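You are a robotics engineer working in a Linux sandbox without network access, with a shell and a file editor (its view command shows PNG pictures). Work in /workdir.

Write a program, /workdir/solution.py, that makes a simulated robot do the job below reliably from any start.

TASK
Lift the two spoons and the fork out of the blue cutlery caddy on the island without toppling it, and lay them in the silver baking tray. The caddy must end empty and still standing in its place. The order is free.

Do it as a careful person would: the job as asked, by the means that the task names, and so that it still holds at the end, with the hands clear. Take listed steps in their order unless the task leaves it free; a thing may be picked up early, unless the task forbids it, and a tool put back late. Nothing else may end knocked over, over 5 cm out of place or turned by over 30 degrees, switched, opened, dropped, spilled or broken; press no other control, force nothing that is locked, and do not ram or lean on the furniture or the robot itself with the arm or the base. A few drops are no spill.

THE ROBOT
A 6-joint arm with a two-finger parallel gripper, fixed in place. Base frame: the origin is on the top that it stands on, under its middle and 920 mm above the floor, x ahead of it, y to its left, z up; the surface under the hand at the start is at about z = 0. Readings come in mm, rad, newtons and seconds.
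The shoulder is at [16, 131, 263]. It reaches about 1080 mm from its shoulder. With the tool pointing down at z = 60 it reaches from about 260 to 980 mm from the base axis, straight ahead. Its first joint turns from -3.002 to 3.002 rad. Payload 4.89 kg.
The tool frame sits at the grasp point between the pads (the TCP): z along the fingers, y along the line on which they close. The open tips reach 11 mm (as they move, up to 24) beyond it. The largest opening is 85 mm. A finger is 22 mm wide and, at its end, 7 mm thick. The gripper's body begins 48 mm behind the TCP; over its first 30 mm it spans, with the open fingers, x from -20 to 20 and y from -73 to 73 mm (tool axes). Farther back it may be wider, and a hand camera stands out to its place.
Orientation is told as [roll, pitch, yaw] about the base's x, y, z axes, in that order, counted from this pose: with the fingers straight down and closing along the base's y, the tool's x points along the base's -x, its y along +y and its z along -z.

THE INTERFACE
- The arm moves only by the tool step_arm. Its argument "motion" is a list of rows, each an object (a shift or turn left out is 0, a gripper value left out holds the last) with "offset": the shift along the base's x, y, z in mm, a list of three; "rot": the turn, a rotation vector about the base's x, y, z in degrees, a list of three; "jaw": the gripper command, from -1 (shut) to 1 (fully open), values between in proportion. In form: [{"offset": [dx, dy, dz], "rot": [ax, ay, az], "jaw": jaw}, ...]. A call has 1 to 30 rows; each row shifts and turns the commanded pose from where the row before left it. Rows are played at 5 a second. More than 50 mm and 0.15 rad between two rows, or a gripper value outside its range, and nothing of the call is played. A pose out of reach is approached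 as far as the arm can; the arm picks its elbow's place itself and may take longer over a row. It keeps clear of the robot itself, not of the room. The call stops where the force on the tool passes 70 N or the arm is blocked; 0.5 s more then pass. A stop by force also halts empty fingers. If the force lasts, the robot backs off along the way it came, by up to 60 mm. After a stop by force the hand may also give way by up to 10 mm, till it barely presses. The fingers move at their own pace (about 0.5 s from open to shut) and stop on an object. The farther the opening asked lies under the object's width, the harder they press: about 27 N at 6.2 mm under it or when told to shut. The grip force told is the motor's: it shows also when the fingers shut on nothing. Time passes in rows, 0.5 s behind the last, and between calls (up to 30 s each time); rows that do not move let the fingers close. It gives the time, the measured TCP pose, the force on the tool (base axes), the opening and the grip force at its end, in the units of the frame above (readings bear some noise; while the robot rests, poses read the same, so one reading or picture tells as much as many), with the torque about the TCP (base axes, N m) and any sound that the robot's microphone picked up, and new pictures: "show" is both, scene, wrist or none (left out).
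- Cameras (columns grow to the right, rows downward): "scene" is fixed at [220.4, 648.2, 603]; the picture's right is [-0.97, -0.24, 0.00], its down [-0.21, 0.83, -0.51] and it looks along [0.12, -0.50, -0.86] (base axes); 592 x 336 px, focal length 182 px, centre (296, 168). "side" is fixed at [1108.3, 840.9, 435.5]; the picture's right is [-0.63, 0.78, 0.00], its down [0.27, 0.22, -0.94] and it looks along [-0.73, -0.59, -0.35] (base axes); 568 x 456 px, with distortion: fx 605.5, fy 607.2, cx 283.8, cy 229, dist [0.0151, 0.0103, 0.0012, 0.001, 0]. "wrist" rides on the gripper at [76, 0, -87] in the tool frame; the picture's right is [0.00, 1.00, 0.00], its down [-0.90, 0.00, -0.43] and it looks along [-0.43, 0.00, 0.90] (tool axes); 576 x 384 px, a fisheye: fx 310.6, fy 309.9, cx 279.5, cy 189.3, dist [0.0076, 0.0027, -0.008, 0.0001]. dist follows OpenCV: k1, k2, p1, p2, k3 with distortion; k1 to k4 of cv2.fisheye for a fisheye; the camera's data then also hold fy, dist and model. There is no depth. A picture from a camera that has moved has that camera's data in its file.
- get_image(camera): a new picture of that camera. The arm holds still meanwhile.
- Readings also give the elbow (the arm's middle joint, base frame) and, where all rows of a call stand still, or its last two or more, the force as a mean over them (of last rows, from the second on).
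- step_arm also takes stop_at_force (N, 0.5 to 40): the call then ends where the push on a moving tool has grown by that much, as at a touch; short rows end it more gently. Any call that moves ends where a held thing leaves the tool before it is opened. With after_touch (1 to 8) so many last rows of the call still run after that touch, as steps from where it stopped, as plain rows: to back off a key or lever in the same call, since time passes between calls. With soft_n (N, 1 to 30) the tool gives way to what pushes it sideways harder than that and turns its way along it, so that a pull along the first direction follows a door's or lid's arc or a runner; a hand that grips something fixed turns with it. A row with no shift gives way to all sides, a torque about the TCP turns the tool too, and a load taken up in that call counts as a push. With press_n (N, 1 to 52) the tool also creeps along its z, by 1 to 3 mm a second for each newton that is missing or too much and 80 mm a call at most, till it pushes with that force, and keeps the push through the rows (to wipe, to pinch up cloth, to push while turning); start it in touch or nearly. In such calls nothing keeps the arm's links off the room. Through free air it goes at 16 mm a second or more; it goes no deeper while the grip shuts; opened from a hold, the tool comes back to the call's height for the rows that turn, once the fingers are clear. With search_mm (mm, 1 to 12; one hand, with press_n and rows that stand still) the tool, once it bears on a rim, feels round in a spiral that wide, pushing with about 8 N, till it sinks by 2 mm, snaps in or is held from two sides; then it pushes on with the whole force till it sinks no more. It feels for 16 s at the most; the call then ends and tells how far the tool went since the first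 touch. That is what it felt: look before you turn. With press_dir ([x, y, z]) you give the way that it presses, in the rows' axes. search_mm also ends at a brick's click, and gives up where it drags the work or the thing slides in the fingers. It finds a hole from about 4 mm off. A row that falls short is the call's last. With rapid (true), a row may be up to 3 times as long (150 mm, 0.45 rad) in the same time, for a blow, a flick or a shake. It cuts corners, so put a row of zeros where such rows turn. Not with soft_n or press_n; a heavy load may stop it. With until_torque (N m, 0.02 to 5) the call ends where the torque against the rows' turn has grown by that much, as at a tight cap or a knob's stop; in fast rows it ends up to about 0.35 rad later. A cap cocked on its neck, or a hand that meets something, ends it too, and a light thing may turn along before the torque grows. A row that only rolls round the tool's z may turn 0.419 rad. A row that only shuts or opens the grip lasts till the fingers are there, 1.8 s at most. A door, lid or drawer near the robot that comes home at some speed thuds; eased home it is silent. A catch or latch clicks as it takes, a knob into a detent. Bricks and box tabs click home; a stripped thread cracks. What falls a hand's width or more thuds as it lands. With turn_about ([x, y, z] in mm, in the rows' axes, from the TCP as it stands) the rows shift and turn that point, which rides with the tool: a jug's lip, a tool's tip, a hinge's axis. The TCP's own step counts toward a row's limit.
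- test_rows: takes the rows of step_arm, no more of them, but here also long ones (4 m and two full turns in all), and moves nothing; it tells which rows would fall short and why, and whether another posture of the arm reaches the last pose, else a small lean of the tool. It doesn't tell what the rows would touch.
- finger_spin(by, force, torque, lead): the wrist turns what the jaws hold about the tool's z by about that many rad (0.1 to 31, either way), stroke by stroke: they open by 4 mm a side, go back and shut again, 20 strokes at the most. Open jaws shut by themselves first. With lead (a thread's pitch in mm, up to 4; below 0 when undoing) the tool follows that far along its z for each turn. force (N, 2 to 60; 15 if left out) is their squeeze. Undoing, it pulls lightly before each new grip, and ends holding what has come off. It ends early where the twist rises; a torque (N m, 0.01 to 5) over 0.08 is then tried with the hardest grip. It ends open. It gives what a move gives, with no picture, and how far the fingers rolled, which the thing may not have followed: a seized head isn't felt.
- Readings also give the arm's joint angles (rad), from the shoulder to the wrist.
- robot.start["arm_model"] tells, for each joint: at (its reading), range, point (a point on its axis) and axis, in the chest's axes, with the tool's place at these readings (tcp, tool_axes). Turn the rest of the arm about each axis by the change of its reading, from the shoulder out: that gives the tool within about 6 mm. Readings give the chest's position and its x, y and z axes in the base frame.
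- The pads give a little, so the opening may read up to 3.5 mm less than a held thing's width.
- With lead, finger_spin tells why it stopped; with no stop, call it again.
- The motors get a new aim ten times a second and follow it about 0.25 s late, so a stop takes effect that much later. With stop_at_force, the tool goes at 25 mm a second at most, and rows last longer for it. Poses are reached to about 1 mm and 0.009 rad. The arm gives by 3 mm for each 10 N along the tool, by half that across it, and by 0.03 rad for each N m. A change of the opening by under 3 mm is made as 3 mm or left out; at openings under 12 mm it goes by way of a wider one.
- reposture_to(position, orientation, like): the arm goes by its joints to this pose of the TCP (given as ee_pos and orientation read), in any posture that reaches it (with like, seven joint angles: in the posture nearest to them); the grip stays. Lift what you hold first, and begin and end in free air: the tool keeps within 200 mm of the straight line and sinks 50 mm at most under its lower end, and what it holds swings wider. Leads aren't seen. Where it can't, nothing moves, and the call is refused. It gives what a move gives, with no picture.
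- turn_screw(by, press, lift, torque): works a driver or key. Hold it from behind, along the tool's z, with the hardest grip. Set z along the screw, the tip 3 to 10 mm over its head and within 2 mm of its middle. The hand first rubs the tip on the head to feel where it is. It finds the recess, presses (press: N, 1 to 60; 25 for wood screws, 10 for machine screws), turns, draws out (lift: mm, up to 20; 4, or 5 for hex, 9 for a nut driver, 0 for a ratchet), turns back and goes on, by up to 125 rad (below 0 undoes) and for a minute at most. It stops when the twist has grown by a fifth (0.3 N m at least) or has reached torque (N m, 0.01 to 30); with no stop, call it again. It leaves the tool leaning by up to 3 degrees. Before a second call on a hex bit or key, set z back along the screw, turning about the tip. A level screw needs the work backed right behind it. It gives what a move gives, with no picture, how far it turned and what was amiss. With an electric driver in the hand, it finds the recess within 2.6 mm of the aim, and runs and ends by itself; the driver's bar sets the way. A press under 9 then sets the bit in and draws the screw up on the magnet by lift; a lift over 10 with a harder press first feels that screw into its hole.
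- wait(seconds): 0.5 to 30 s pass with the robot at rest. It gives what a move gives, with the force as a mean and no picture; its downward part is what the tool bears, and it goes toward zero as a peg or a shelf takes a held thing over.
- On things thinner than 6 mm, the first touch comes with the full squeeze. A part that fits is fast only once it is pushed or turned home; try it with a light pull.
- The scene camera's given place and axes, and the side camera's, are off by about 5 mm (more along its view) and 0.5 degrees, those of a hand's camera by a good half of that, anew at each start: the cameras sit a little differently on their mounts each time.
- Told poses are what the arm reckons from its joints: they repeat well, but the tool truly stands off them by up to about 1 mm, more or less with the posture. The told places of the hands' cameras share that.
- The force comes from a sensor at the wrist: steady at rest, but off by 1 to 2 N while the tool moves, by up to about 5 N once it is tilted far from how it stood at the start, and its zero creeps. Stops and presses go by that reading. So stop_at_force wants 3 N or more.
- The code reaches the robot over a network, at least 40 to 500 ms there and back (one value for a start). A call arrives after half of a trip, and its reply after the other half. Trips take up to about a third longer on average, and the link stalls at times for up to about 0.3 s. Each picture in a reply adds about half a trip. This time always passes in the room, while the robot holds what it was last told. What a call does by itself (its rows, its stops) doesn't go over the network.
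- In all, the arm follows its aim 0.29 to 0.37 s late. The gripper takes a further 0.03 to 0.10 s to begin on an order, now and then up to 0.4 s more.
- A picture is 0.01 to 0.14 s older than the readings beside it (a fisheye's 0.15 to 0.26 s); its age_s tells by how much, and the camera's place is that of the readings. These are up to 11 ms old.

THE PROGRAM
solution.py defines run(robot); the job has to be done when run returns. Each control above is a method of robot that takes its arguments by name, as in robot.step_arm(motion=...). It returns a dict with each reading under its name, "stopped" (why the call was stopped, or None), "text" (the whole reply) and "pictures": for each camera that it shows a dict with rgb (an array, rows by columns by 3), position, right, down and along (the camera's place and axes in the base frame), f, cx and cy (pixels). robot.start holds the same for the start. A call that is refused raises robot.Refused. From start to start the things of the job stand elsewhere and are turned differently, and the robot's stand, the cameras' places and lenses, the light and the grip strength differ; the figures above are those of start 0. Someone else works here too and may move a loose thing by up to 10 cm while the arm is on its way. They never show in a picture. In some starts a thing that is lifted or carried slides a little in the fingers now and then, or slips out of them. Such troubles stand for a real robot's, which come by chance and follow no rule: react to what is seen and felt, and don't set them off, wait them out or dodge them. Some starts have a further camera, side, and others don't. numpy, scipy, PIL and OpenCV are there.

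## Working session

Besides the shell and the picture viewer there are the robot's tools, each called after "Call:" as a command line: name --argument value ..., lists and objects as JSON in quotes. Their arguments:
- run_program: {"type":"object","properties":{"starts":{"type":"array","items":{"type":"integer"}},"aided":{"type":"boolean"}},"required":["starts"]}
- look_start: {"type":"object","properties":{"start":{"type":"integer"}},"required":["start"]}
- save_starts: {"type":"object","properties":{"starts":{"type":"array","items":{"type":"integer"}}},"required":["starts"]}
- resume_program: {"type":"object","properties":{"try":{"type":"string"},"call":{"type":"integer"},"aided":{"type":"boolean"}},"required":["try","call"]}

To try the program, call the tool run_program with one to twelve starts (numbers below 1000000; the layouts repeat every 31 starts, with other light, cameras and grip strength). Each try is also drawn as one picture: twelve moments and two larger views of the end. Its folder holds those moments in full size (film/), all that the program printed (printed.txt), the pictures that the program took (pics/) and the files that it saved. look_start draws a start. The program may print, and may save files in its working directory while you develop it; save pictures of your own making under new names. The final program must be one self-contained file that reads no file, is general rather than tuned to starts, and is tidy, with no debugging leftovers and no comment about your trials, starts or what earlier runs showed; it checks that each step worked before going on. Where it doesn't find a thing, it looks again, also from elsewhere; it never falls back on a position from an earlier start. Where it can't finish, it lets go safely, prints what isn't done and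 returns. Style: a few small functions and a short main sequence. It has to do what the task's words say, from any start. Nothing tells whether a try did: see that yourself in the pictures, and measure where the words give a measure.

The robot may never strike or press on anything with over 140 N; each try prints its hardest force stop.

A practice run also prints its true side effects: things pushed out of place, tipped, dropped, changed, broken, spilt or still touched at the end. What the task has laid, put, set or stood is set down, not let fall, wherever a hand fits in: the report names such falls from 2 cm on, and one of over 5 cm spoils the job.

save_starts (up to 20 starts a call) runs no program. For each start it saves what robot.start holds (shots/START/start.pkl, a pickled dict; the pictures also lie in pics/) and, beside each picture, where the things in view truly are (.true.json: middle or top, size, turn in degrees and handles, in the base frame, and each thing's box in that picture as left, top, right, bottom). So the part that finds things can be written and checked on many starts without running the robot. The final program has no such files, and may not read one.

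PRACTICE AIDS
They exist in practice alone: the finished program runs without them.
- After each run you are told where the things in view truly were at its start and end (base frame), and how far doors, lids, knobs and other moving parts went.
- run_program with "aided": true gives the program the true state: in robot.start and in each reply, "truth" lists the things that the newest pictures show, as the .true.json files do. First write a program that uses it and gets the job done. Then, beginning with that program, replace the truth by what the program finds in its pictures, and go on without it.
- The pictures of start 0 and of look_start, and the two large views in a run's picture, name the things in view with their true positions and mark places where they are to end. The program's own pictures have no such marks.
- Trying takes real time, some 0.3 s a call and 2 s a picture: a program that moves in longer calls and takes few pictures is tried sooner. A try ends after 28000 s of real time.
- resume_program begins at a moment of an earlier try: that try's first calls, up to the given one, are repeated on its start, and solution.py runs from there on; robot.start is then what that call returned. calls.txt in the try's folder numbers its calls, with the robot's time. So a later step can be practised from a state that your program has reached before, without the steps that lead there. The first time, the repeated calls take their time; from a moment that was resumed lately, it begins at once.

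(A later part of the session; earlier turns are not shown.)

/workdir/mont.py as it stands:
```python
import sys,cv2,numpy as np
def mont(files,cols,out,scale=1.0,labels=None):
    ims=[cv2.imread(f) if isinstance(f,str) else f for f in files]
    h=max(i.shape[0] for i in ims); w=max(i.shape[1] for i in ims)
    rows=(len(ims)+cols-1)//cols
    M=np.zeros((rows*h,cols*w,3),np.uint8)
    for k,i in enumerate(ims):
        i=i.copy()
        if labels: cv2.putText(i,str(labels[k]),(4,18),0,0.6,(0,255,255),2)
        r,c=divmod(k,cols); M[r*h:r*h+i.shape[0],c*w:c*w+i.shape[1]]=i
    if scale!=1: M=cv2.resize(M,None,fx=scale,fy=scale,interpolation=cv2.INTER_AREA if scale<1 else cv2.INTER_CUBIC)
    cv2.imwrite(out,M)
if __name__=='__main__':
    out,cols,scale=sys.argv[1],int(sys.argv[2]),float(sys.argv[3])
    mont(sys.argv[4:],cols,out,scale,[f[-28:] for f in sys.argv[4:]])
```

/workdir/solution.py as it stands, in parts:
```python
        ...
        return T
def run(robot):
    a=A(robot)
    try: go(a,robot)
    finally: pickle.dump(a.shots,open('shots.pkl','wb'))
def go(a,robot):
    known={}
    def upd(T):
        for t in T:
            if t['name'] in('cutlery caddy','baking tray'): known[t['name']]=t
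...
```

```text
truly, at the start (base frame, mm): spoon middle [383.0, -615.0, 101.0], turned 3.0 degrees; baking tray middle [504.0, -306.0, 9.0], turned -30.0 degrees; spoon middle [322.0, -619.0, 93.0], turned 3.0 degrees; fork middle [291.0, -677.0, 100.0], turned -178.0 degrees; cutlery caddy middle [337.0, -646.0, 74.0], turned 93.0 degrees; mug middle [99.0, -326.0, 49.0], turned 45.0 degrees
truly, at the end (base frame, mm): spoon middle [471.0, -349.0, 8.0], turned -24.0 degrees; baking tray middle [504.0, -306.0, 9.0], turned -30.0 degrees; spoon middle [532.0, -243.0, 8.0], turned -24.0 degrees; fork middle [500.0, -298.0, 6.0], turned -27.0 degrees; cutlery caddy middle [337.0, -646.0, 74.0], turned 93.0 degrees
0, 8.0], -24.0, 0), (' tray', [504.0, -306.0, 9.0], -30.0, 0), ('spoon', [532.0, -243.0, 8.0], -24.0, 0), ('fork', [500.0, -298.0, 6.0], -27.0, 0), ('caddy', [337.0, -646.0, 74.0], 93.0, 0)]
move [ 337. -646.  270.] err [ 0.3  0.2 -0.4] 0.32 None 165.9 [-1.356, 0.536, 0.0, 1.337, 1.871, 1.576, -2.009] [0.3, 0.7, 0.2] [-0.09, 0.05, -0.01] 84.7 0.1 []
  T caddy3 [('spoon', [471.0, -349.0, 8.0], -24.0, 0), (' tray', [504.0, -306.0, 9.0], -30.0, 0), ('spoon', [532.0, -243.0, 8.0], -24.0, 0), ('fork', [500.0, -298.0, 6.0], -27.0, 0), ('caddy', [337.0, -646.0, 74.0], 93.0, 0)]
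move [ 337. -646.  270.] err [ 0.5  0.5 -0.7] 0.13 None 170.5 [-1.356, 0.534, 0.0, 1.34, 1.873, 1.571, -0.267] [0.4, 0.5, 0.2] [-0.08, 0.06, -0.01] 84.7 0.0 []
  T caddy3 [('spoon', [471.0, -349.0, 8.0], -24.0, 0), (' tray', [504.0, -306.0, 9.0], -30.0, 0), ('spoon', [532.0, -243.0, 8.0], -24.0, 0), ('fork', [500.0, -298.0, 6.0], -27.0, 0), ('caddy', [337.0, -646.0, 74.0], 93.0, 0)]
move [ 337. -646.  270.] err [0.5 0.3 0.6] 0.12 None 175.2 [-1.358, 0.532, 0.0, 1.339, 1.871, 1.569, 1.478] [0.4, 0.0, -0.1] [-0.01, 0.05, -0.01] 84.7 0.0 []
  T caddy3 [('spoon', [471.0, -349.0, 8.0], -24.0, 0), (' tray', [504.0, -306.0, 9.0], -30.0, 0), ('spoon', [532.0, -243.0, 8.0], -24.0, 0), ('fork', [500.0, -298.0, 6.0], -27.0, 0), ('caddy', [337.0, -646.0, 74.0], 93.0, 0)]
move [ 504. -306.  230.] err [-0.2 -0.5  1. ] 0.43 None 179.0 [-0.855, 0.208, 0.0, 1.918, 2.133, 1.573, 1.265] [0.2, 0.0, -0.2] [0.01, 0.02, 0.0] 84.7 0.1 []
  T tray [('spoon', [471.0, -349.0, 8.0], -24.0, 0), (' tray', [504.0, -306.0, 9.0], -30.0, 0), ('spoon', [532.0, -243.0, 8.0], -24.0, 0), ('fork', [500.0, -298.0, 6.0], -27.0, 0), ('caddy', [337.0, -646.0, 74.0], 93.0, 0)]
move [ 504. -306.  230.] err [-0.2 -0.1 -0.2] 0.21 None 183.4 [-0.853, 0.211, 0.0, 1.916, 2.129, 1.573, -0.305] [0.5, 0.1, 0.0] [-0.03, 0.06, -0.01] 84.7 0.1 []
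  T tray [('spoon', [471.0, -349.0, 8.0], -24.0, 0), (' tray', [504.0, -306.0, 9.0], -30.0, 0), ('spoon', [532.0, -243.0, 8.0], -24.0, 0), ('fork', [500.0, -298.0, 6.0], -27.0, 0), ('caddy', [337.0, -646.0, 74.0], 93.0, 0)]
move [ 504. -306.  230.] err [-0.3  0.1 -0.4] 0.21 None 187.9 [-0.855, 0.211, 0.0, 1.918, 2.129, 1.569, -1.883] [0.5, 0.2, 0.1] [-0.04, 0.06, -0.01] 84.7 0.0 []
  T tray [('spoon', [471.0, -349.0, 8.0], -24.0, 0), (' tray', [504.0, -306.0, 9.0], -30.0, 0), ('spoon', [532.0, -243.0, 8.0], -24.0, 0), ('fork', [500.0, -298.0, 6.0], -27.0, 0), ('caddy', [337.0, -646.0, 74.0], 93.0, 0)]

start 29: the program ran to its end; ended at 89 s after 124 calls; force stops 0; side effects: none; picture: runs/005_start29/film.png
truly, at the start (base frame, mm): spoon middle [727.0, 395.0, 101.0], turned 93.0 degrees; baking tray middle [254.0, 326.0, 9.0], turned 36.0 degrees; spoon middle [730.0, 333.0, 93.0], turned 93.0 degrees; fork middle [789.0, 302.0, 100.0], turned -88.0 degrees; cutlery caddy middle [758.0, 348.0, 74.0], turned -177.0 degrees
truly, at the end (base frame, mm): spoon middle [727.0, 395.0, 101.0], turned 93.0 degrees; baking tray middle [254.0, 326.0, 9.0], turned 36.0 degrees; spoon middle [730.0, 333.0, 93.0], turned 93.0 degrees; fork middle [789.0, 302.0, 100.0], turned -88.0 degrees; cutlery caddy middle [758.0, 348.0, 74.0], turned -177.0 degrees
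0, 113), ('fork', [789.0, 302.0, 100.0], -88.0, 83), ('caddy', [758.0, 348.0, 74.0], -177.0, 0)]
move [720. 400. 177.] err [-866.7   11.8  315.8] 108.34 None 76.1 [1.74, -0.112, 0.0, 1.555, 1.44, 1.569, -0.106] [0.0, 0.3, 0.1] [-0.04, 0.01, 0.0] 19.1 0.1 []
  T at [('spoon', [727.0, 395.0, 101.0], 93.0, 94), (' tray', [254.0, 326.0, 9.0], 36.0, 0), ('spoon', [730.0, 333.0, 93.0], 93.0, 113), ('fork', [789.0, 302.0, 100.0], -88.0, 83), ('caddy', [758.0, 348.0, 74.0], -177.0, 0)]
jaw 0 0.0 32.8 [0.0, 0.3, 0.0] [-0.05, 0.02, 0.0] [-147.0, 411.7, 492.7]
move [719. 406. 352.] err [-866.3    5.7  140.9] 108.34 None 80.0 [1.74, -0.112, 0.0, 1.555, 1.44, 1.569, -0.106] [0.1, 0.3, 0.1] [-0.02, 0.02, 0.0] 0.0 32.8 []
  T lifted [('spoon', [727.0, 395.0, 101.0], 93.0, 94), (' tray', [254.0, 326.0, 9.0], 36.0, 0), ('spoon', [730.0, 333.0, 93.0], 93.0, 113), ('fork', [789.0, 302.0, 100.0], -88.0, 83), ('caddy', [758.0, 348.0, 74.0], -177.0, 0)]
move [346. 313. 277.] err [-492.5   99.2  215.3] 74.47 None 81.9 [1.74, -0.112, 0.0, 1.555, 1.44, 1.569, -0.106] [0.0, 0.1, 0.2] [-0.01, 0.0, 0.0] 0.0 32.6 []
  T over [('spoon', [727.0, 395.0, 101.0], 93.0, 94), (' tray', [254.0, 326.0, 9.0], 36.0, 0), ('spoon', [730.0, 333.0, 93.0], 93.0, 113), ('fork', [789.0, 302.0, 100.0], -88.0, 83), ('caddy', [758.0, 348.0, 74.0], -177.0, 0)]
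move [254. 326. 230.] err [-401.    85.7  262.7] 143.81 None 83.8 [1.74, -0.112, 0.0, 1.555, 1.44, 1.569, -0.106] [0.0, 0.3, 0.3] [-0.05, 0.02, 0.0] 85.1 0.1 []
  T tray [('spoon', [727.0, 395.0, 101.0], 93.0, 94), (' tray', [254.0, 326.0, 9.0], 36.0, 0), ('spoon', [730.0, 333.0, 93.0], 93.0, 113), ('fork', [789.0, 302.0, 100.0], -88.0, 83), ('caddy', [758.0, 348.0, 74.0], -177.0, 0)]
move [254. 326. 230.] err [-401.    85.7  262.6] 53.81 None 85.7 [1.74, -0.112, 0.0, 1.555, 1.442, 1.569, -0.106] [0.2, 0.1, -0.3] [-0.01, 0.03, 0.0] 85.1 0.1 []
  T tray [('spoon', [727.0, 395.0, 101.0], 93.0, 94), (' tray', [254.0, 326.0, 9.0], 36.0, 0), ('spoon', [730.0, 333.0, 93.0], 93.0, 113), ('fork', [789.0, 302.0, 100.0], -88.0, 83), ('caddy', [758.0, 348.0, 74.0], -177.0, 0)]
move [254. 326. 230.] err [-401.    85.7  262.6] 36.19 None 87.6 [1.74, -0.112, 0.0, 1.555, 1.442, 1.569, -0.106] [-0.1, 0.1, -0.2] [-0.02, -0.02, 0.0] 85.1 0.2 []
  T tray [('spoon', [727.0, 395.0, 101.0], 93.0, 94), (' tray', [254.0, 326.0, 9.0], 36.0, 0), ('spoon', [730.0, 333.0, 93.0], 93.0, 113), ('fork', [789.0, 302.0, 100.0], -88.0, 83), ('caddy', [758.0, 348.0, 74.0], -177.0, 0)]
```

```bash
cd /workdir; echo == 29; head -20 runs/005_start29/printed.txt | cut -c1-250; python3 - <<'E'
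import pickle,numpy as np
def show(run,tags,first=None):
    S=pickle.load(open(f'runs/{run}/shots.pkl','rb'))
    print('==',run)
    for i,(tag,r) in enumerate(S[:first]):
        if tag in tags:
            print(i,tag,r['t'],np.round(r['ee_pos']).astype(int).tolist(),r['width'],[(t['name'][:2],[int(x) for x in t['centre']],int(t['yaw']),t['tilt']) for t in r['truth'] if t['name'] in('spoon','fork')])
show('005_start7',('at','lifted','over','low','down','open','away'),17)
show('005_start18',('at','lifted','over','low','down','open','away'),30)
E
grep -h -E '^(stopped|sound|heard)' runs/005_start*/printed.txt | cut -c1-150 | sed 's/row [0-9]*/row N/' | sort | uniq -c; grep -h "\['" runs/005_start*/printed.txt | cut -c1-400 | head
```

```text
== 29
move [133. 488. 400.] err [-0.1  0.   0.5] 0.0 None 1.3 [1.147, -0.035, 0.0, 1.723, 1.688, 1.571, 1.147] [0.2, 0.3, 0.0] [-0.05, 0.03, -0.02] 85.1 0.1 []
move [-189.  408.  500.] err [14.3  3.3 -5.9] 5.35 None 5.0 [1.801, -0.08, 0.0, 1.524, 1.442, 1.571, -0.11] [0.3, 0.2, 0.2] [-0.04, 0.02, 0.01] 85.1 0.1 []
  T survey [('spoon', [727.0, 395.0, 101.0], 93.0, 94), (' tray', [254.0, 326.0, 9.0], 36.0, 0), ('spoon', [730.0, 333.0, 93.0], 93.0, 113), ('fork', [789.0, 302.0, 100.0], -88.0, 83), ('caddy', [758.0, 348.0, 74.0], -177.0, 0)]
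move [119. 434. 500.] err [-274.9  -21.3   -4.9] 32.64 None 6.9 [1.761, -0.099, 0.0, 1.538, 1.438, 1.569, -0.113] [-0.4, 0.2, 0.4] [-0.04, -0.07, 0.01] 85.1 0.0 []
  T survey [('spoon', [727.0, 395.0, 101.0], 93.0, 94), (' tray', [254.0, 326.0, 9.0], 36.0, 0), ('spoon', [730.0, 333.0, 93.0], 93.0, 113), ('fork', [789.0, 302.0, 100.0], -88.0, 83), ('caddy', [758.0, 348.0, 74.0], -177.0, 0)]
move [370. 256. 500.] err [-523.7  156.9   -5.2] 72.35 None 8.8 [1.754, -0.103, 0.0, 1.543, 1.438, 1.569, -0.112] [-0.3, 0.3, 0.5] [-0.05, -0.04, 0.01] 85.1 0.0 []
  T survey [('spoon', [727.0, 395.0, 101.0], 93.0, 94), (' tray', [254.0, 326.0, 9.0], 36.0, 0), ('spoon', [730.0, 333.0, 93.0], 93.0, 113), ('fork', [789.0, 302.0, 100.0], -88.0, 83), ('caddy', [758.0, 348.0, 74.0], -177.0, 0)]
move [758. 348. 270.] err [-905.9   63.7  223.8] 143.66 None 10.7 [1.744, -0.112, 0.0, 1.552, 1.44, 1.569, -0.106] [-0.2, 0.3, 0.1] [-0.04, -0.03, -0.01] 85.1 0.1 []
  T caddy0 [('spoon', [727.0, 395.0, 101.0], 93.0, 94), (' tray', [254.0, 326.0, 9.0], 36.0, 0), ('spoon', [730.0, 333.0, 93.0], 93.0, 113), ('fork', [789.0, 302.0, 100.0], -88.0, 83), ('caddy', [758.0, 348.0, 74.0], -177.0, 0)]
move [758. 348. 270.] err [-906.    63.8  223.8] 156.34 None 12.6 [1.744, -0.11, 0.0, 1.552, 1.44, 1.569, -0.106] [0.1, 0.0, -0.3] [-0.01, 0.0, 0.01] 85.1 0.0 []
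  T caddy0 [('spoon', [727.0, 395.0, 101.0], 93.0, 94), (' tray', [254.0, 326.0, 9.0], 36.0, 0), ('spoon', [730.0, 333.0, 93.0], 93.0, 113), ('fork', [789.0, 302.0, 100.0], -88.0, 83), ('caddy', [758.0, 348.0, 74.0], -177.0, 0)]
move [758. 348. 270.] err [-906.    63.8  223.8] 96.34 None 14.5 [1.744, -0.11, 0.0, 1.552, 1.44, 1.569, -0.106] [-0.2, 0.1, 0.1] [-0.02, -0.03, 0.0] 85.1 0.0 []
  T caddy0 [('spoon', [727.0, 395.0, 101.0], 93.0, 94), (' tray', [254.0, 326.0, 9.0], 36.0, 0), ('spoon', [730.0, 333.0, 93.0], 93.0, 113), ('fork', [789.0, 302.0, 100.0], -88.0, 83), ('caddy', [758.0, 348.0, 74.0], -177.0, 0)]
move [758. 348. 270.] err [-906.    63.8  223.8] 36.34 None 16.4 [1.744, -0.11, 0.0, 1.552, 1.44, 1.569, -0.106] [-0.2, -0.1, -0.2] [0.0, -0.03, 0.0] 85.1 0.1 []
  T caddy0 [('spoon', [727.0, 395.0, 101.0], 93.0, 94), (' tray', [254.0, 326.0, 9.0], 36.0, 0), ('spoon', [730.0, 333.0, 93.0], 93.0, 113), ('fork', [789.0, 302.0, 100.0], -88.0, 83), ('caddy', [758.0, 348.0, 74.0], -177.0, 0)]
move [758. 348. 270.] err [-906.    63.8  223.8] 23.66 None 18.3 [1.744, -0.11, 0.0, 1.552, 1.44, 1.569, -0.106] [-0.2, -0.1, 0.1] [0.01, -0.01, 0.01] 85.1 0.1 []
  T caddy0 [('spoon', [727.0, 395.0, 101.0], 93.0, 94), (' tray', [254.0, 326.0, 9.0], 36.0, 0), ('spoon', [730.0, 333.0, 93.0], 93.0, 113), ('fork', [789.0, 302.0, 100.0], -88.0, 83), ('caddy', [758.0, 348.0, 74.0], -177.0, 0)]
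move [758. 348. 270.] err [-906.    63.8  223.8] 83.66 None 20.2 [1.744, -0.11, 0.0, 1.552, 1.44, 1.569, -0.106] [0.0, 0.5, 0.0] [-0.07, 0.0, 0.01] 85.1 0.1 []
  T caddy0 [('spoon', [727.0, 395.0, 101.0], 93.0, 94), (' tray', [254.0, 326.0, 9.0], 36.0, 0), ('spoon', [730.0, 333.0, 93.0], 93.0, 113), ('fork', [789.0, 302.0, 100.0], -88.0, 83), ('caddy', [758.0, 348.0, 74.0], -177.0, 0)]
move [719. 405. 247.] err [-866.4    7.1  246. ] 108.28 None 22.1 [1.74, -0.112, 0.0, 1.555, 1.442, 1.569, -0.106] [0.3, 0.2, 0.4] [-0.02, 0.05, 0.01] 19.1 0.1 []
== 005_start7
10 at 50.3 [276, 721, 177] 19.2 [('sp', [285, 723, 101], 138, 94), ('sp', [331, 682, 93], 138, 113), ('fo', [395, 701, 100], -43, 83)]
11 lifted 55.5 [273, 726, 352] 8.1 [('sp', [282, 727, 276], 137, 94), ('sp', [331, 682, 93], 138, 113), ('fo', [394, 701, 100], -44, 83)]
12 over 60.9 [142, 751, 290] 8.1 [('sp', [135, 682, 258], 85, 83), ('sp', [331, 682, 93], 138, 113), ('fo', [394, 701, 100], -44, 83)]
13 low 64.3 [124, 755, 135] 8.1 [('sp', [118, 682, 113], 87, 75), ('sp', [331, 682, 93], 138, 113), ('fo', [394, 701, 100], -44, 83)]
14 down 68.5 [120, 754, 95] 8.1 [('sp', [115, 681, 75], 88, 74), ('sp', [331, 682, 93], 138, 113), ('fo', [394, 701, 100], -44, 83)]
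15 open 71.0 [120, 753, 95] 23.7 [('sp', [130, 691, 8], 74, 0), ('sp', [331, 682, 93], 138, 113), ('fo', [394, 701, 100], -44, 83)]
16 away 73.6 [119, 752, 105] 23.7 [('sp', [130, 691, 8], 74, 0), ('sp', [331, 682, 93], 138, 113), ('fo', [394, 701, 100], -44, 83)]
== 005_start18
10 at 58.5 [526, 55, 177] 18.8 [('sp', [535, 57, 101], 138, 94), ('sp', [581, 16, 93], 138, 113), ('fo', [644, 35, 100], -43, 83)]
11 lifted 64.5 [522, 59, 351] 8.0 [('sp', [531, 61, 276], 139, 94), ('sp', [581, 16, 93], 138, 113), ('fo', [644, 35, 100], -44, 83)]
12 over 71.6 [184, -399, 278] 8.0 [('sp', [213, -326, 258], -110, 71), ('sp', [581, 16, 93], 138, 113), ('fo', [644, 35, 100], -44, 83)]
13 low 75.9 [182, -399, 57] 8.0 [('sp', [212, -327, 37], -111, 71), ('sp', [581, 16, 93], 138, 113), ('fo', [644, 35, 100], -44, 83)]
14 down 80.4 [184, -400, 32] 8.0 [('sp', [211, -326, 19], -109, 71), ('sp', [581, 16, 93], 138, 113), ('fo', [644, 35, 100], -44, 83)]
15 open 83.8 [184, -400, 34] 23.7 [('sp', [214, -328, 8], -101, 4), ('sp', [581, 16, 93], 138, 113), ('fo', [644, 35, 100], -44, 83)]
16 away 87.8 [184, -400, 207] 23.7 [('sp', [214, -328, 8], -102, 0), ('sp', [581, 16, 93], 138, 113), ('fo', [644, 35, 100], -44, 83)]
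21 at 123.7 [645, 23, 176] 19.6 [('sp', [214, -328, 8], -102, 0), ('sp', [581, 16, 93], 138, 113), ('fo', [644, 35, 100], -44, 83)]
22 lifted 129.1 [651, 18, 292] 0.0 [('sp', [214, -328, 8], -102, 0), ('sp', [581, 16, 93], 138, 113), ('fo', [646, 35, 101], -45, 84)]
23 over 136.0 [242, -416, 277] 0.0 [('sp', [214, -328, 8], -102, 0), ('sp', [581, 16, 93], 138, 113), ('fo', [646, 35, 101], -45, 84)]
28 at 171.9 [646, 25, 177] 19.2 [('sp', [214, -328, 8], -102, 0), ('sp', [581, 16, 93], 138, 113), ('fo', [646, 35, 101], -45, 84)]
29 lifted 178.1 [653, 18, 352] 2.8 [('sp', [214, -328, 8], -102, 0), ('sp', [581, 16, 93], 138, 113), ('fo', [653, 29, 276], -46, 84)]
     30 stopped in row N: the force on the tool changed by as much as was asked; the commanded pose now lies on the row's line, as far along as the tool got
      1 stopped in row N: the held thing left the tool; the commanded pose is now the measured one
```

View /workdir/runs/005_start29/film.png

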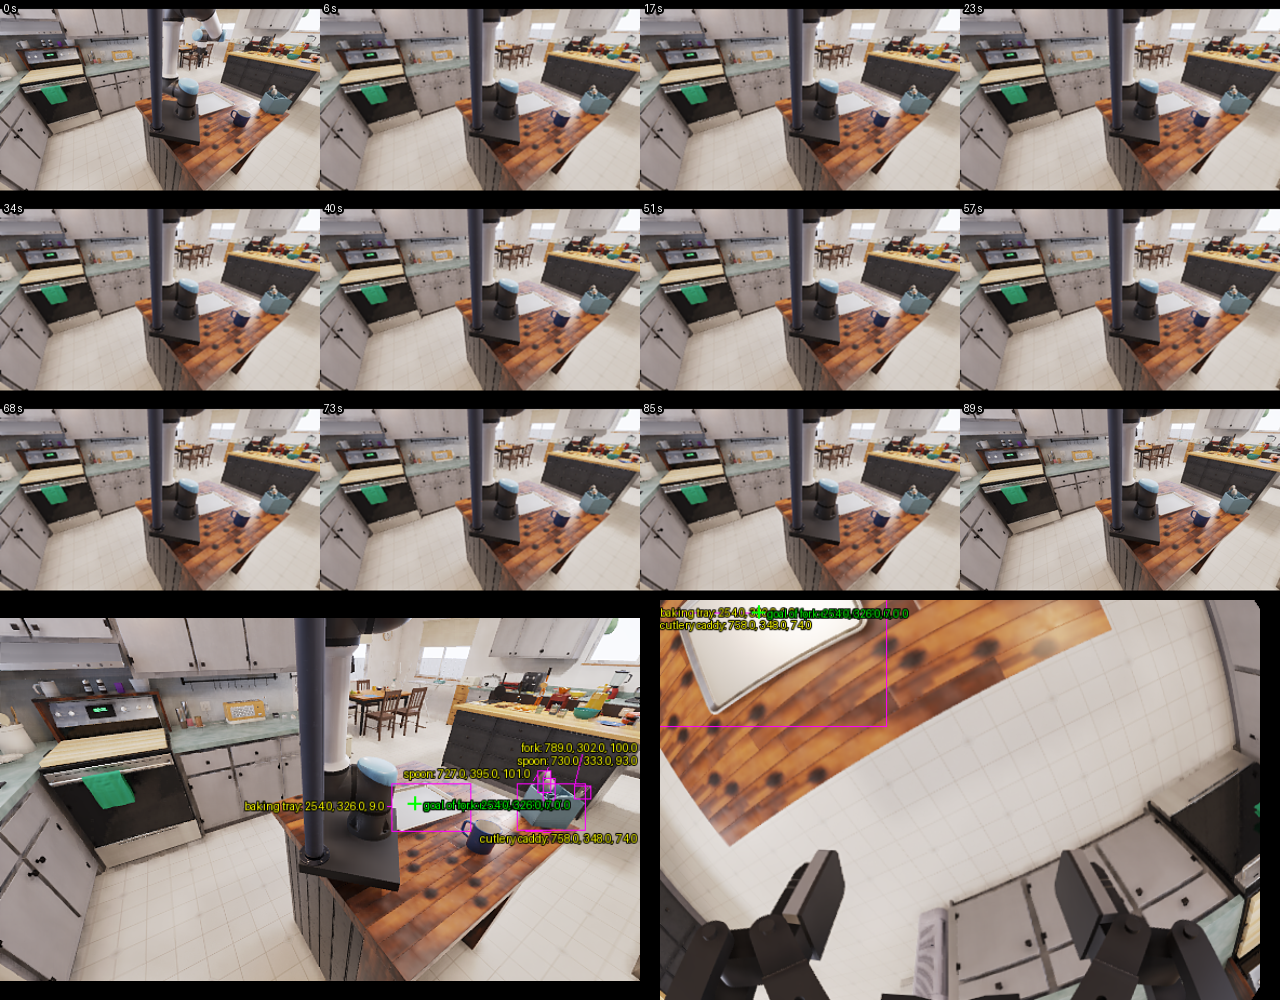

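```bash
cd /workdir; python3 - <<'E'
import pickle
S=pickle.load(open('runs/005_start29/shots.pkl','rb'))
print(S[0][1]['text']); print(S[1][1]['text'])
E
cat runs/005_start29/calls.txt | head -8; grep -A14 "held thing left" runs/005_start18/printed.txt | cut -c1-300 | head -20; python3 mont.py v/a.png 3 1 shots/{29,10,17,3,19,21}/pics/000_side.png
```

```text
taken
taken
1 1.3 s step_arm
2 5.0 s step_arm
3 5.9 s step_arm
4 6.0 s get_image
5 6.9 s step_arm
6 7.8 s step_arm
7 7.9 s get_image
8 8.8 s step_arm
move [653.  16. 350.] err [ -2.4   2.2 -58.1] 0.19 stopped in row 5: the held thing left the tool; the commanded pose is now the measured one 127.8 [-0.51, 0.164, 0.0, 2.047, 2.353, 0.789, -1.203] [0.3, -1.8, 2.6] [0.01, 0.21, 0.17] 0.0 18.2 []
t: 127.8
ee_pos: [651.0, 18.3, 292.1]
orientation: [0.168, -0.777, 0.683]
force: [0.3, -1.8, 2.6]
wrist_torque: [0.01, 0.21, 0.17]
width: 0.0
finger_force: 18.2
joint angles: [-0.51, 0.164, 0.0, 2.047, 2.353, 0.789, -1.203]
elbow: [124.1, -28.0, 682.0]
joints allow a turn about the tool's z of: [4.189, -1.745]
chest position: [-0.0, 0.0, 263.0]
chest axes: [[1.0, 0.0, 0.0], [0.0, 1.0, 0.0], [0.0, 0.0, 1.0]]
stopped in row 5: the held thing left the tool; the commanded pose is now the measured one
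  T lifted [('spoon', [214.0, -328.0, 8.0], -102.0, 0), (' tray', [264.0, -354.0, 9.0], 74.0, 0), ('spoon', [581.0, 16.0, 93.0], 138.0, 113), ('fork', [646.0, 35.0, 101.0], -45.0, 84), ('caddy', [590.0, 46.0, 74.0], -132.0, 0)]
move [ 243. -417.  277.] err [-1.1  0.5 -0.1] 0.13 None 134.7 [-1.676, 0.222, 0.0, 1.772, 1.346, 1.189, -0.077] [0.4, -1.3, 2.0] [0.02, 0.18, 0.15] 0.0 18.6 []
  T over [('spoon', [214.0, -328.0, 8.0], -102.0, 0), (' tray', [264.0, -354.0, 9.0], 74.0, 0), ('spoon', [581.0, 16.0, 93.0], 138.0, 113), ('fork', [646.0, 35.0, 101.0], -45.0, 84), ('caddy', [590.0, 46.0, 74.0], -132.0, 0), ('mug', [531.0, -349.0, 49.0], 180.0, 0)]
move [590.  46. 270.] err [-0.4 -0.8  0.4] 0.34 None 145.2 [-0.169, 0.148, 0.0, 1.873, 2.014, 1.571, -1.99] [-0.3, 0.2, -0.1] [-0.04, -0.05, 0.03] 84.8 0.1 []
  T caddy2 [('spoon', [214.0, -328.0, 8.0], -102.0, 0), (' tray', [264.0, -354.0, 9.0], 74.0, 0), ('spoon', [581.0, 16.0, 93.0], 138.0, 113), ('fork', [646.0, 35.0, 101.0], -45.0, 84), ('caddy', [590.0, 46.0, 74.0], -132.0, 0)]
move [590.  46. 270.] err [-0.3  1.   0.4] 0.18 None 151.1 [-0.166, 0.148, 0.0, 1.873, 2.018, 1.571, -0.243] [-0.4, 0.3, -0.1] [-0.03, -0.05, 0.01] 84.8 0.1 []
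```

View /workdir/v/a.png

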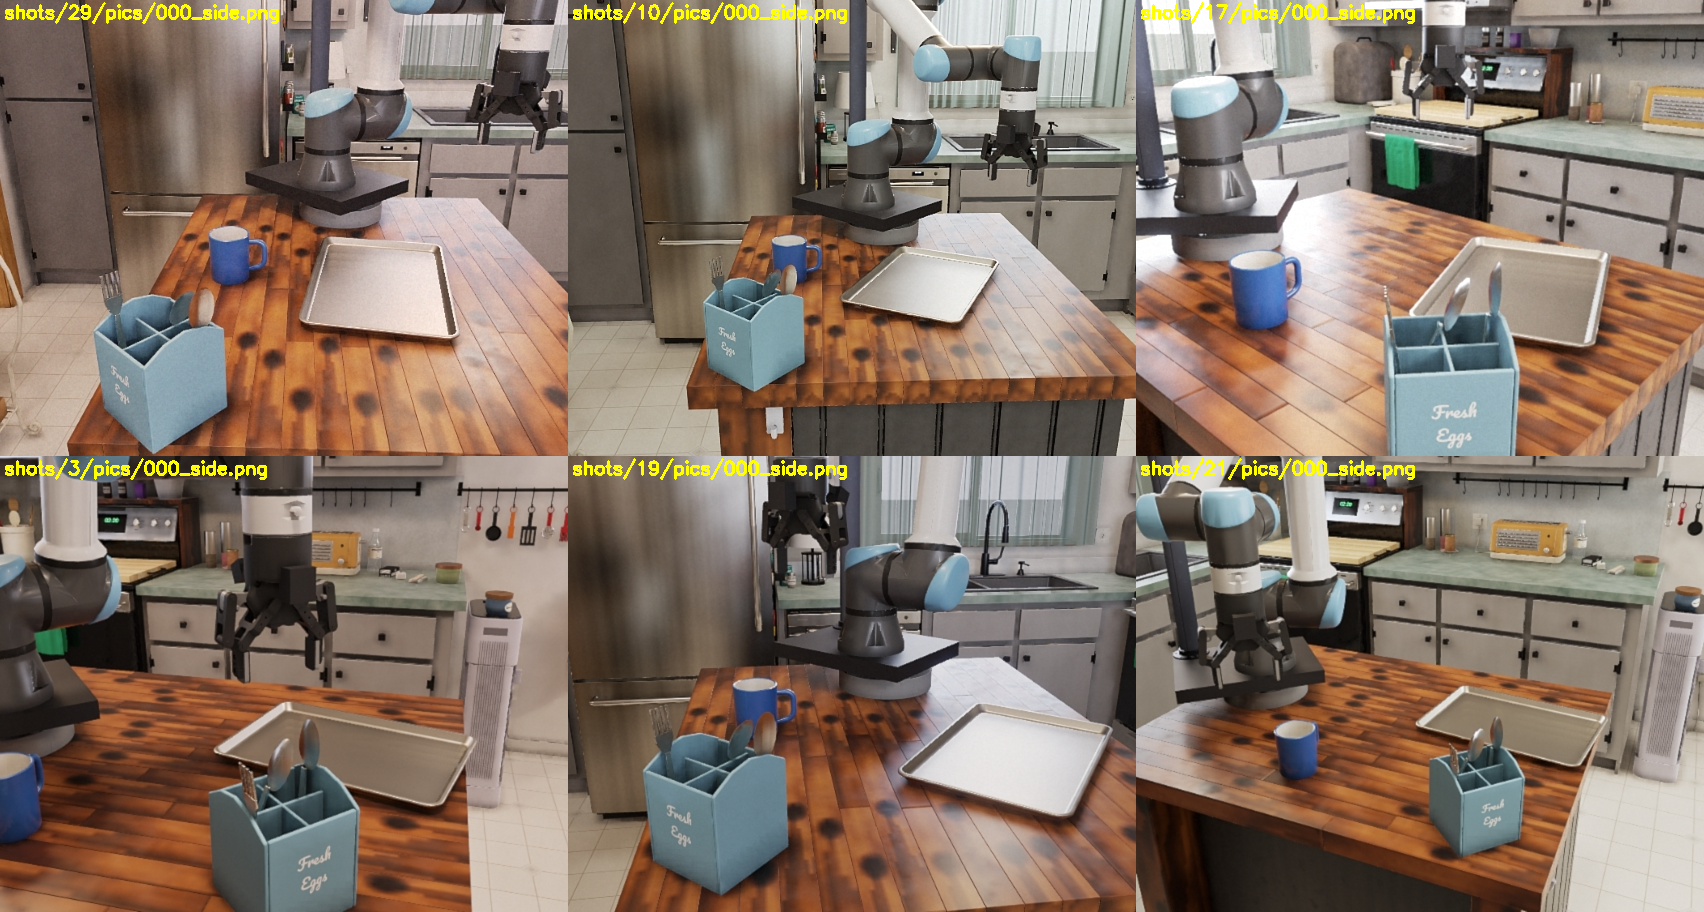

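```bash
cd /workdir; cp solution.py aided_v1.py; python3 - <<'E'
s=open('aided_v1.py').read()
s=s[:s.index('def run(robot)')]+'''
def run(robot):
    print(robot.start['text'][-500:])
    r=robot.test_rows(motion=[{'offset':[300,0,0]}]); print(r)
    r=robot.test_rows(motion=[{'offset':[0,100,0]},{'offset':[300,0,0]}]); print(r)
    r=robot.test_rows(motion=[{'offset':[0,100,0]},{'offset':[300,0,0]},{'offset':[700,0,0]}]); print(r)
    r=robot.step_arm(motion=[{'offset':[40,0,0]}]*3); print({k:v for k,v in r.items() if k!='text'}, r['text'][-300:])
'''
open('solution.py','w').write(s)
E
```

```text
(no output)
```

Call:
resume_program --try "runs/005_start29" --call 2 --aided true

```text
start 29: the program ran to its end; ended at 6 s after 4 calls; force stops 0; side effects: none; picture: runs/006_start29/film.png
truly, at the start (base frame, mm): spoon middle [727.0, 395.0, 101.0], turned 93.0 degrees; baking tray middle [254.0, 326.0, 9.0], turned 36.0 degrees; spoon middle [730.0, 333.0, 93.0], turned 93.0 degrees; fork middle [789.0, 302.0, 100.0], turned -88.0 degrees; cutlery caddy middle [758.0, 348.0, 74.0], turned -177.0 degrees
truly, at the end (base frame, mm): spoon middle [727.0, 395.0, 101.0], turned 93.0 degrees; baking tray middle [254.0, 326.0, 9.0], turned 36.0 degrees; spoon middle [730.0, 333.0, 93.0], turned 93.0 degrees; fork middle [789.0, 302.0, 100.0], turned -88.0 degrees; cutlery caddy middle [758.0, 348.0, 74.0], turned -177.0 degrees
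 the last pose from here)', 'would fall short': 'row 3 (row 3: joint 3 at its end (1 is at the shoulder); short by 176.0 mm and 0.0 rad; no clear posture reaches the last pose from here)', 'truth': [{'name': 'spoon', 'centre': [727.0, 395.0, 101.0], 'size': [191.0, 40.0, 8.0], 'yaw': 93.0, 'tilt': 94, 'foot_top_z': [6.0, 196.0]}, {'name': 'baking tray', 'centre': [254.0, 326.0, 9.0], 'size': [390.0, 270.0, 18.0], 'yaw': 36.0, 'tilt': 0, 'foot_top_z': [0.0, 18.0]}, {'name': 'spoon', 'centre': [730.0, 333.0, 93.0], 'size': [191.0, 40.0, 8.0], 'yaw': 93.0, 'tilt': 113, 'foot_top_z': [4.0, 182.0]}, {'name': 'fork', 'centre': [789.0, 302.0, 100.0], 'size': [190.0, 25.0, 4.0], 'yaw': -88.0, 'tilt': 83, 'foot_top_z': [6.0, 195.0]}, {'name': 'cutlery caddy', 'centre': [758.0, 348.0, 74.0], 'size': [120.0, 120.0, 148.0], 'yaw': -177.0, 'tilt': 0, 'foot_top_z': [0.0, 148.0]}], 'pictures': {}}
{'stopped': None, 't': 6.1, 'ee_pos': [-168.1, 411.6, 494.1], 'orientation': [0.002, 0.002, 1.909], 'force': [0.0, -0.2, 0.4], 'wrist_torque': [0.01, 0.0, 0.0], 'width': 85.1, 'finger_force': 0.1, 'joint angles': [1.787, -0.089, 0.0, 1.531, 1.442, 1.569, -0.122], 'elbow': [61.0, -38.0, 686.1], 'out of reach, approached as far as the arm can': "row 1 (row 1: the arm would meet the robot's body; short by 34.0 mm and 0.0 rad)", "joints allow a turn about the tool's z of": [3.142, -2.793], 'chest position': [-0.1, 0.0, 262.9], 'chest axes': [[1.0, 0.0, 0.0], [0.0, 1.0, 0.0], [0.0, 0.0, 1.0]], 'truth': [{'name': 'spoon', 'centre': [727.0, 395.0, 101.0], 'size': [191.0, 40.0, 8.0], 'yaw': 93.0, 'tilt': 94, 'foot_top_z': [6.0, 196.0]}, {'name': 'baking tray', 'centre': [254.0, 326.0, 9.0], 'size': [390.0, 270.0, 18.0], 'yaw': 36.0, 'tilt': 0, 'foot_top_z': [0.0, 18.0]}, {'name': 'spoon', 'centre': [730.0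, 333.0, 93.0], 'size': [191.0, 40.0, 8.0], 'yaw': 93.0, 'tilt': 113, 'foot_top_z': [4.0, 182.0]}, {'name': 'fork', 'centre': [789.0, 302.0, 100.0], 'size': [190.0, 25.0, 4.0], 'yaw': -88.0, 'tilt': 83, 'foot_top_z': [6.0, 195.0]}, {'name': 'cutlery caddy', 'centre': [758.0, 348.0, 74.0], 'size': [120.0, 120.0, 148.0], 'yaw': -177.0, 'tilt': 0, 'foot_top_z': [0.0, 148.0]}], 'pictures': {}} -38.0, 686.1]
out of reach, approached as far as the arm can: row 1 (row 1: the arm would meet the robot's body; short by 34.0 mm and 0.0 rad)
joints allow a turn about the tool's z of: [3.142, -2.793]
chest position: [-0.1, 0.0, 262.9]
chest axes: [[1.0, 0.0, 0.0], [0.0, 1.0, 0.0], [0.0, 0.0, 1.0]]
```

```bash
cd /workdir; sed "s/'truth.*//" runs/006_start29/printed.txt | cut -c1-600 | head -16
```

```text
orientation: [0.0, 0.002, 1.911]
force: [0.3, 0.2, 0.2]
wrist_torque: [-0.04, 0.02, 0.01]
width: 85.1
finger_force: 0.1
joint angles: [1.801, -0.08, 0.0, 1.524, 1.442, 1.571, -0.11]
elbow: [61.0, -34.2, 686.9]
out of reach, approached as far as the arm can: row 15 (row 15: the arm would meet the robot's body; short by 16.0 mm and 0.087 rad)
joints allow a turn about the tool's z of: [3.142, -2.793]
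chest position: [-0.1, 0.0, 262.9]
chest axes: [[1.0, 0.0, 0.0], [0.0, 1.0, 0.0], [0.0, 0.0, 1.0]]
{'stopped': None, 'text': "would fall short: row 1 (row 1: the arm would meet the robot's body; short by 294.0 mm and 0.0 rad; another posture of the arm reaches the last pose)", 'would fall short': "row 1 (row 1: the arm would meet the robot's body; short by 294.0 mm and 0.0 rad; another posture of the arm reaches the last pose)", 
{'stopped': None, 'text': 'every row is in reach', 'every row is in reach': '', 
{'stopped': None, 'text': 'would fall short: row 3 (row 3: joint 3 at its end (1 is at the shoulder); short by 176.0 mm and 0.0 rad; no clear posture reaches the last pose from here)', 'would fall short': 'row 3 (row 3: joint 3 at its end (1 is at the shoulder); short by 176.0 mm and 0.0 rad; no clear posture reaches the last pose from here)', 
{'stopped': None, 't': 6.1, 'ee_pos': [-168.1, 411.6, 494.1], 'orientation': [0.002, 0.002, 1.909], 'force': [0.0, -0.2, 0.4], 'wrist_torque': [0.01, 0.0, 0.0], 'width': 85.1, 'finger_force': 0.1, 'joint angles': [1.787, -0.089, 0.0, 1.531, 1.442, 1.569, -0.122], 'elbow': [61.0, -38.0, 686.1], 'out of reach, approached as far as the arm can': "row 1 (row 1: the arm would meet the robot's body; short by 34.0 mm and 0.0 rad)", "joints allow a turn about the tool's z of": [3.142, -2.793], 'chest position': [-0.1, 0.0, 262.9], 'chest axes': [[1.0, 0.0, 0.0], [0.0, 1.0, 0.0], [0.0, 0.0, 1.0]], 
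out of reach, approached as far as the arm can: row 1 (row 1: the arm would meet the robot's body; short by 34.0 mm and 0.0 rad)
```

```bash
cd /workdir; cat > geo.py <<'E'
import numpy as np,cv2,pickle
def project(cam,P):
    q=(np.asarray(P,float)-cam['position'])@np.c_[cam['right'],cam['down'],cam['along']]
    r=np.hypot(q[...,0],q[...,1])+1e-9; th=np.arctan2(r,q[...,2]); k=cam['dist']; t2=th*th
    s=th*(1+t2*(k[0]+t2*(k[1]+t2*(k[2]+t2*k[3]))))/r
    return np.stack([cam['f']*s*q[...,0]+cam['cx'],cam['fy']*s*q[...,1]+cam['cy']],-1)
def rect(cam,o,u,v,nu,nv,res):
    a,b=np.meshgrid((np.arange(nu)-nu/2)*res,(np.arange(nv)-nv/2)*res)
    uv=project(cam,np.array(o)+a[...,None]*np.array(u)+b[...,None]*np.array(v)).astype(np.float32)
    return cv2.remap(cv2.cvtColor(cam['rgb'],cv2.COLOR_RGB2BGR),uv[...,0],uv[...,1],cv2.INTER_CUBIC)
def grid(im,res,step=10):
    im=im.copy(); h,w=im.shape[:2]
    for k in range(-40,41):
        for j in range(-40,41):
            x=int(round(w/2+k*step/res)); y=int(round(h/2+j*step/res))
            cv2.circle(im,(x,y),2 if (k%5==0 and j%5==0) else 1,(0,0,255) if k==0 or j==0 else (0,255,0),-1)
    return im
def thing(r,n): return [t for t in r['truth'] if t['name']==n]
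E
python3 - <<'E'
from geo import *
from mont import mont
S=pickle.load(open('runs/005_start2/shots.pkl','rb'))
ims=[]
tr=[r for t,r in S if t=='tray']
for r in tr[:2]:
  for t in thing(r,'spoon')[:1]+thing(r,'fork'):
    y=np.radians(t['yaw']); u=np.array([np.cos(y),np.sin(y),0]); v=np.array([-u[1],u[0],0])
    ims.append(grid(rect(r['pictures']['wrist'],t['centre'],u,v,880,280,0.25),0.25))
S=pickle.load(open('runs/004_start0/shots.pkl','rb'))
for i in (8,28):
    r=S[i][1]; t=min(thing(r,'spoon'),key=lambda t:np.linalg.norm(np.array(t['centre'])-r['ee_pos']))
    y=np.radians(t['yaw']); u=np.array([np.cos(y),np.sin(y),0]); v=np.array([-u[1],u[0],0])
    ims.append(grid(rect(r['pictures']['wrist'],t['centre'],u,v,880,280,0.25),0.25))
S=pickle.load(open('runs/005_start2/shots.pkl','rb'))
for tag,r in S:
    if tag=='open' and thing(r,'fork') and np.linalg.norm(np.array(thing(r,'fork')[0]['centre'])-r['ee_pos'])<200:
        t=thing(r,'fork')[0]
        y=np.radians(t['yaw']); u=np.array([np.cos(y),np.sin(y),0]); v=np.array([-u[1],u[0],0])
        ims.append(grid(rect(r['pictures']['wrist'],t['centre'],u,v,880,280,0.25),0.25))
mont(ims,2,'v/a.png')
S=pickle.load(open('runs/003_start0/shots.pkl','rb'))
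c=np.array([677,305,74.]); y=np.radians(3); u=np.array([np.cos(y),np.sin(y),0]); v=np.array([-u[1],u[0],0]); z=np.array([0,0,1.])
ims=[]
for i,o,a in((7,60*v,u),(13,-60*v,u),(3,-60*u,v),(2,0*u,v),(6,0*u,u)):
    ims.append(grid(rect(S[i][4],c+o+z*26,a,-z,600,600,0.25),0.25))
ims.append(grid(rect(S[0][4],c+z*56,u,v,600,600,0.25),0.25))
mont(ims,3,'v/b.png')
E
```

```text
(no output)
```

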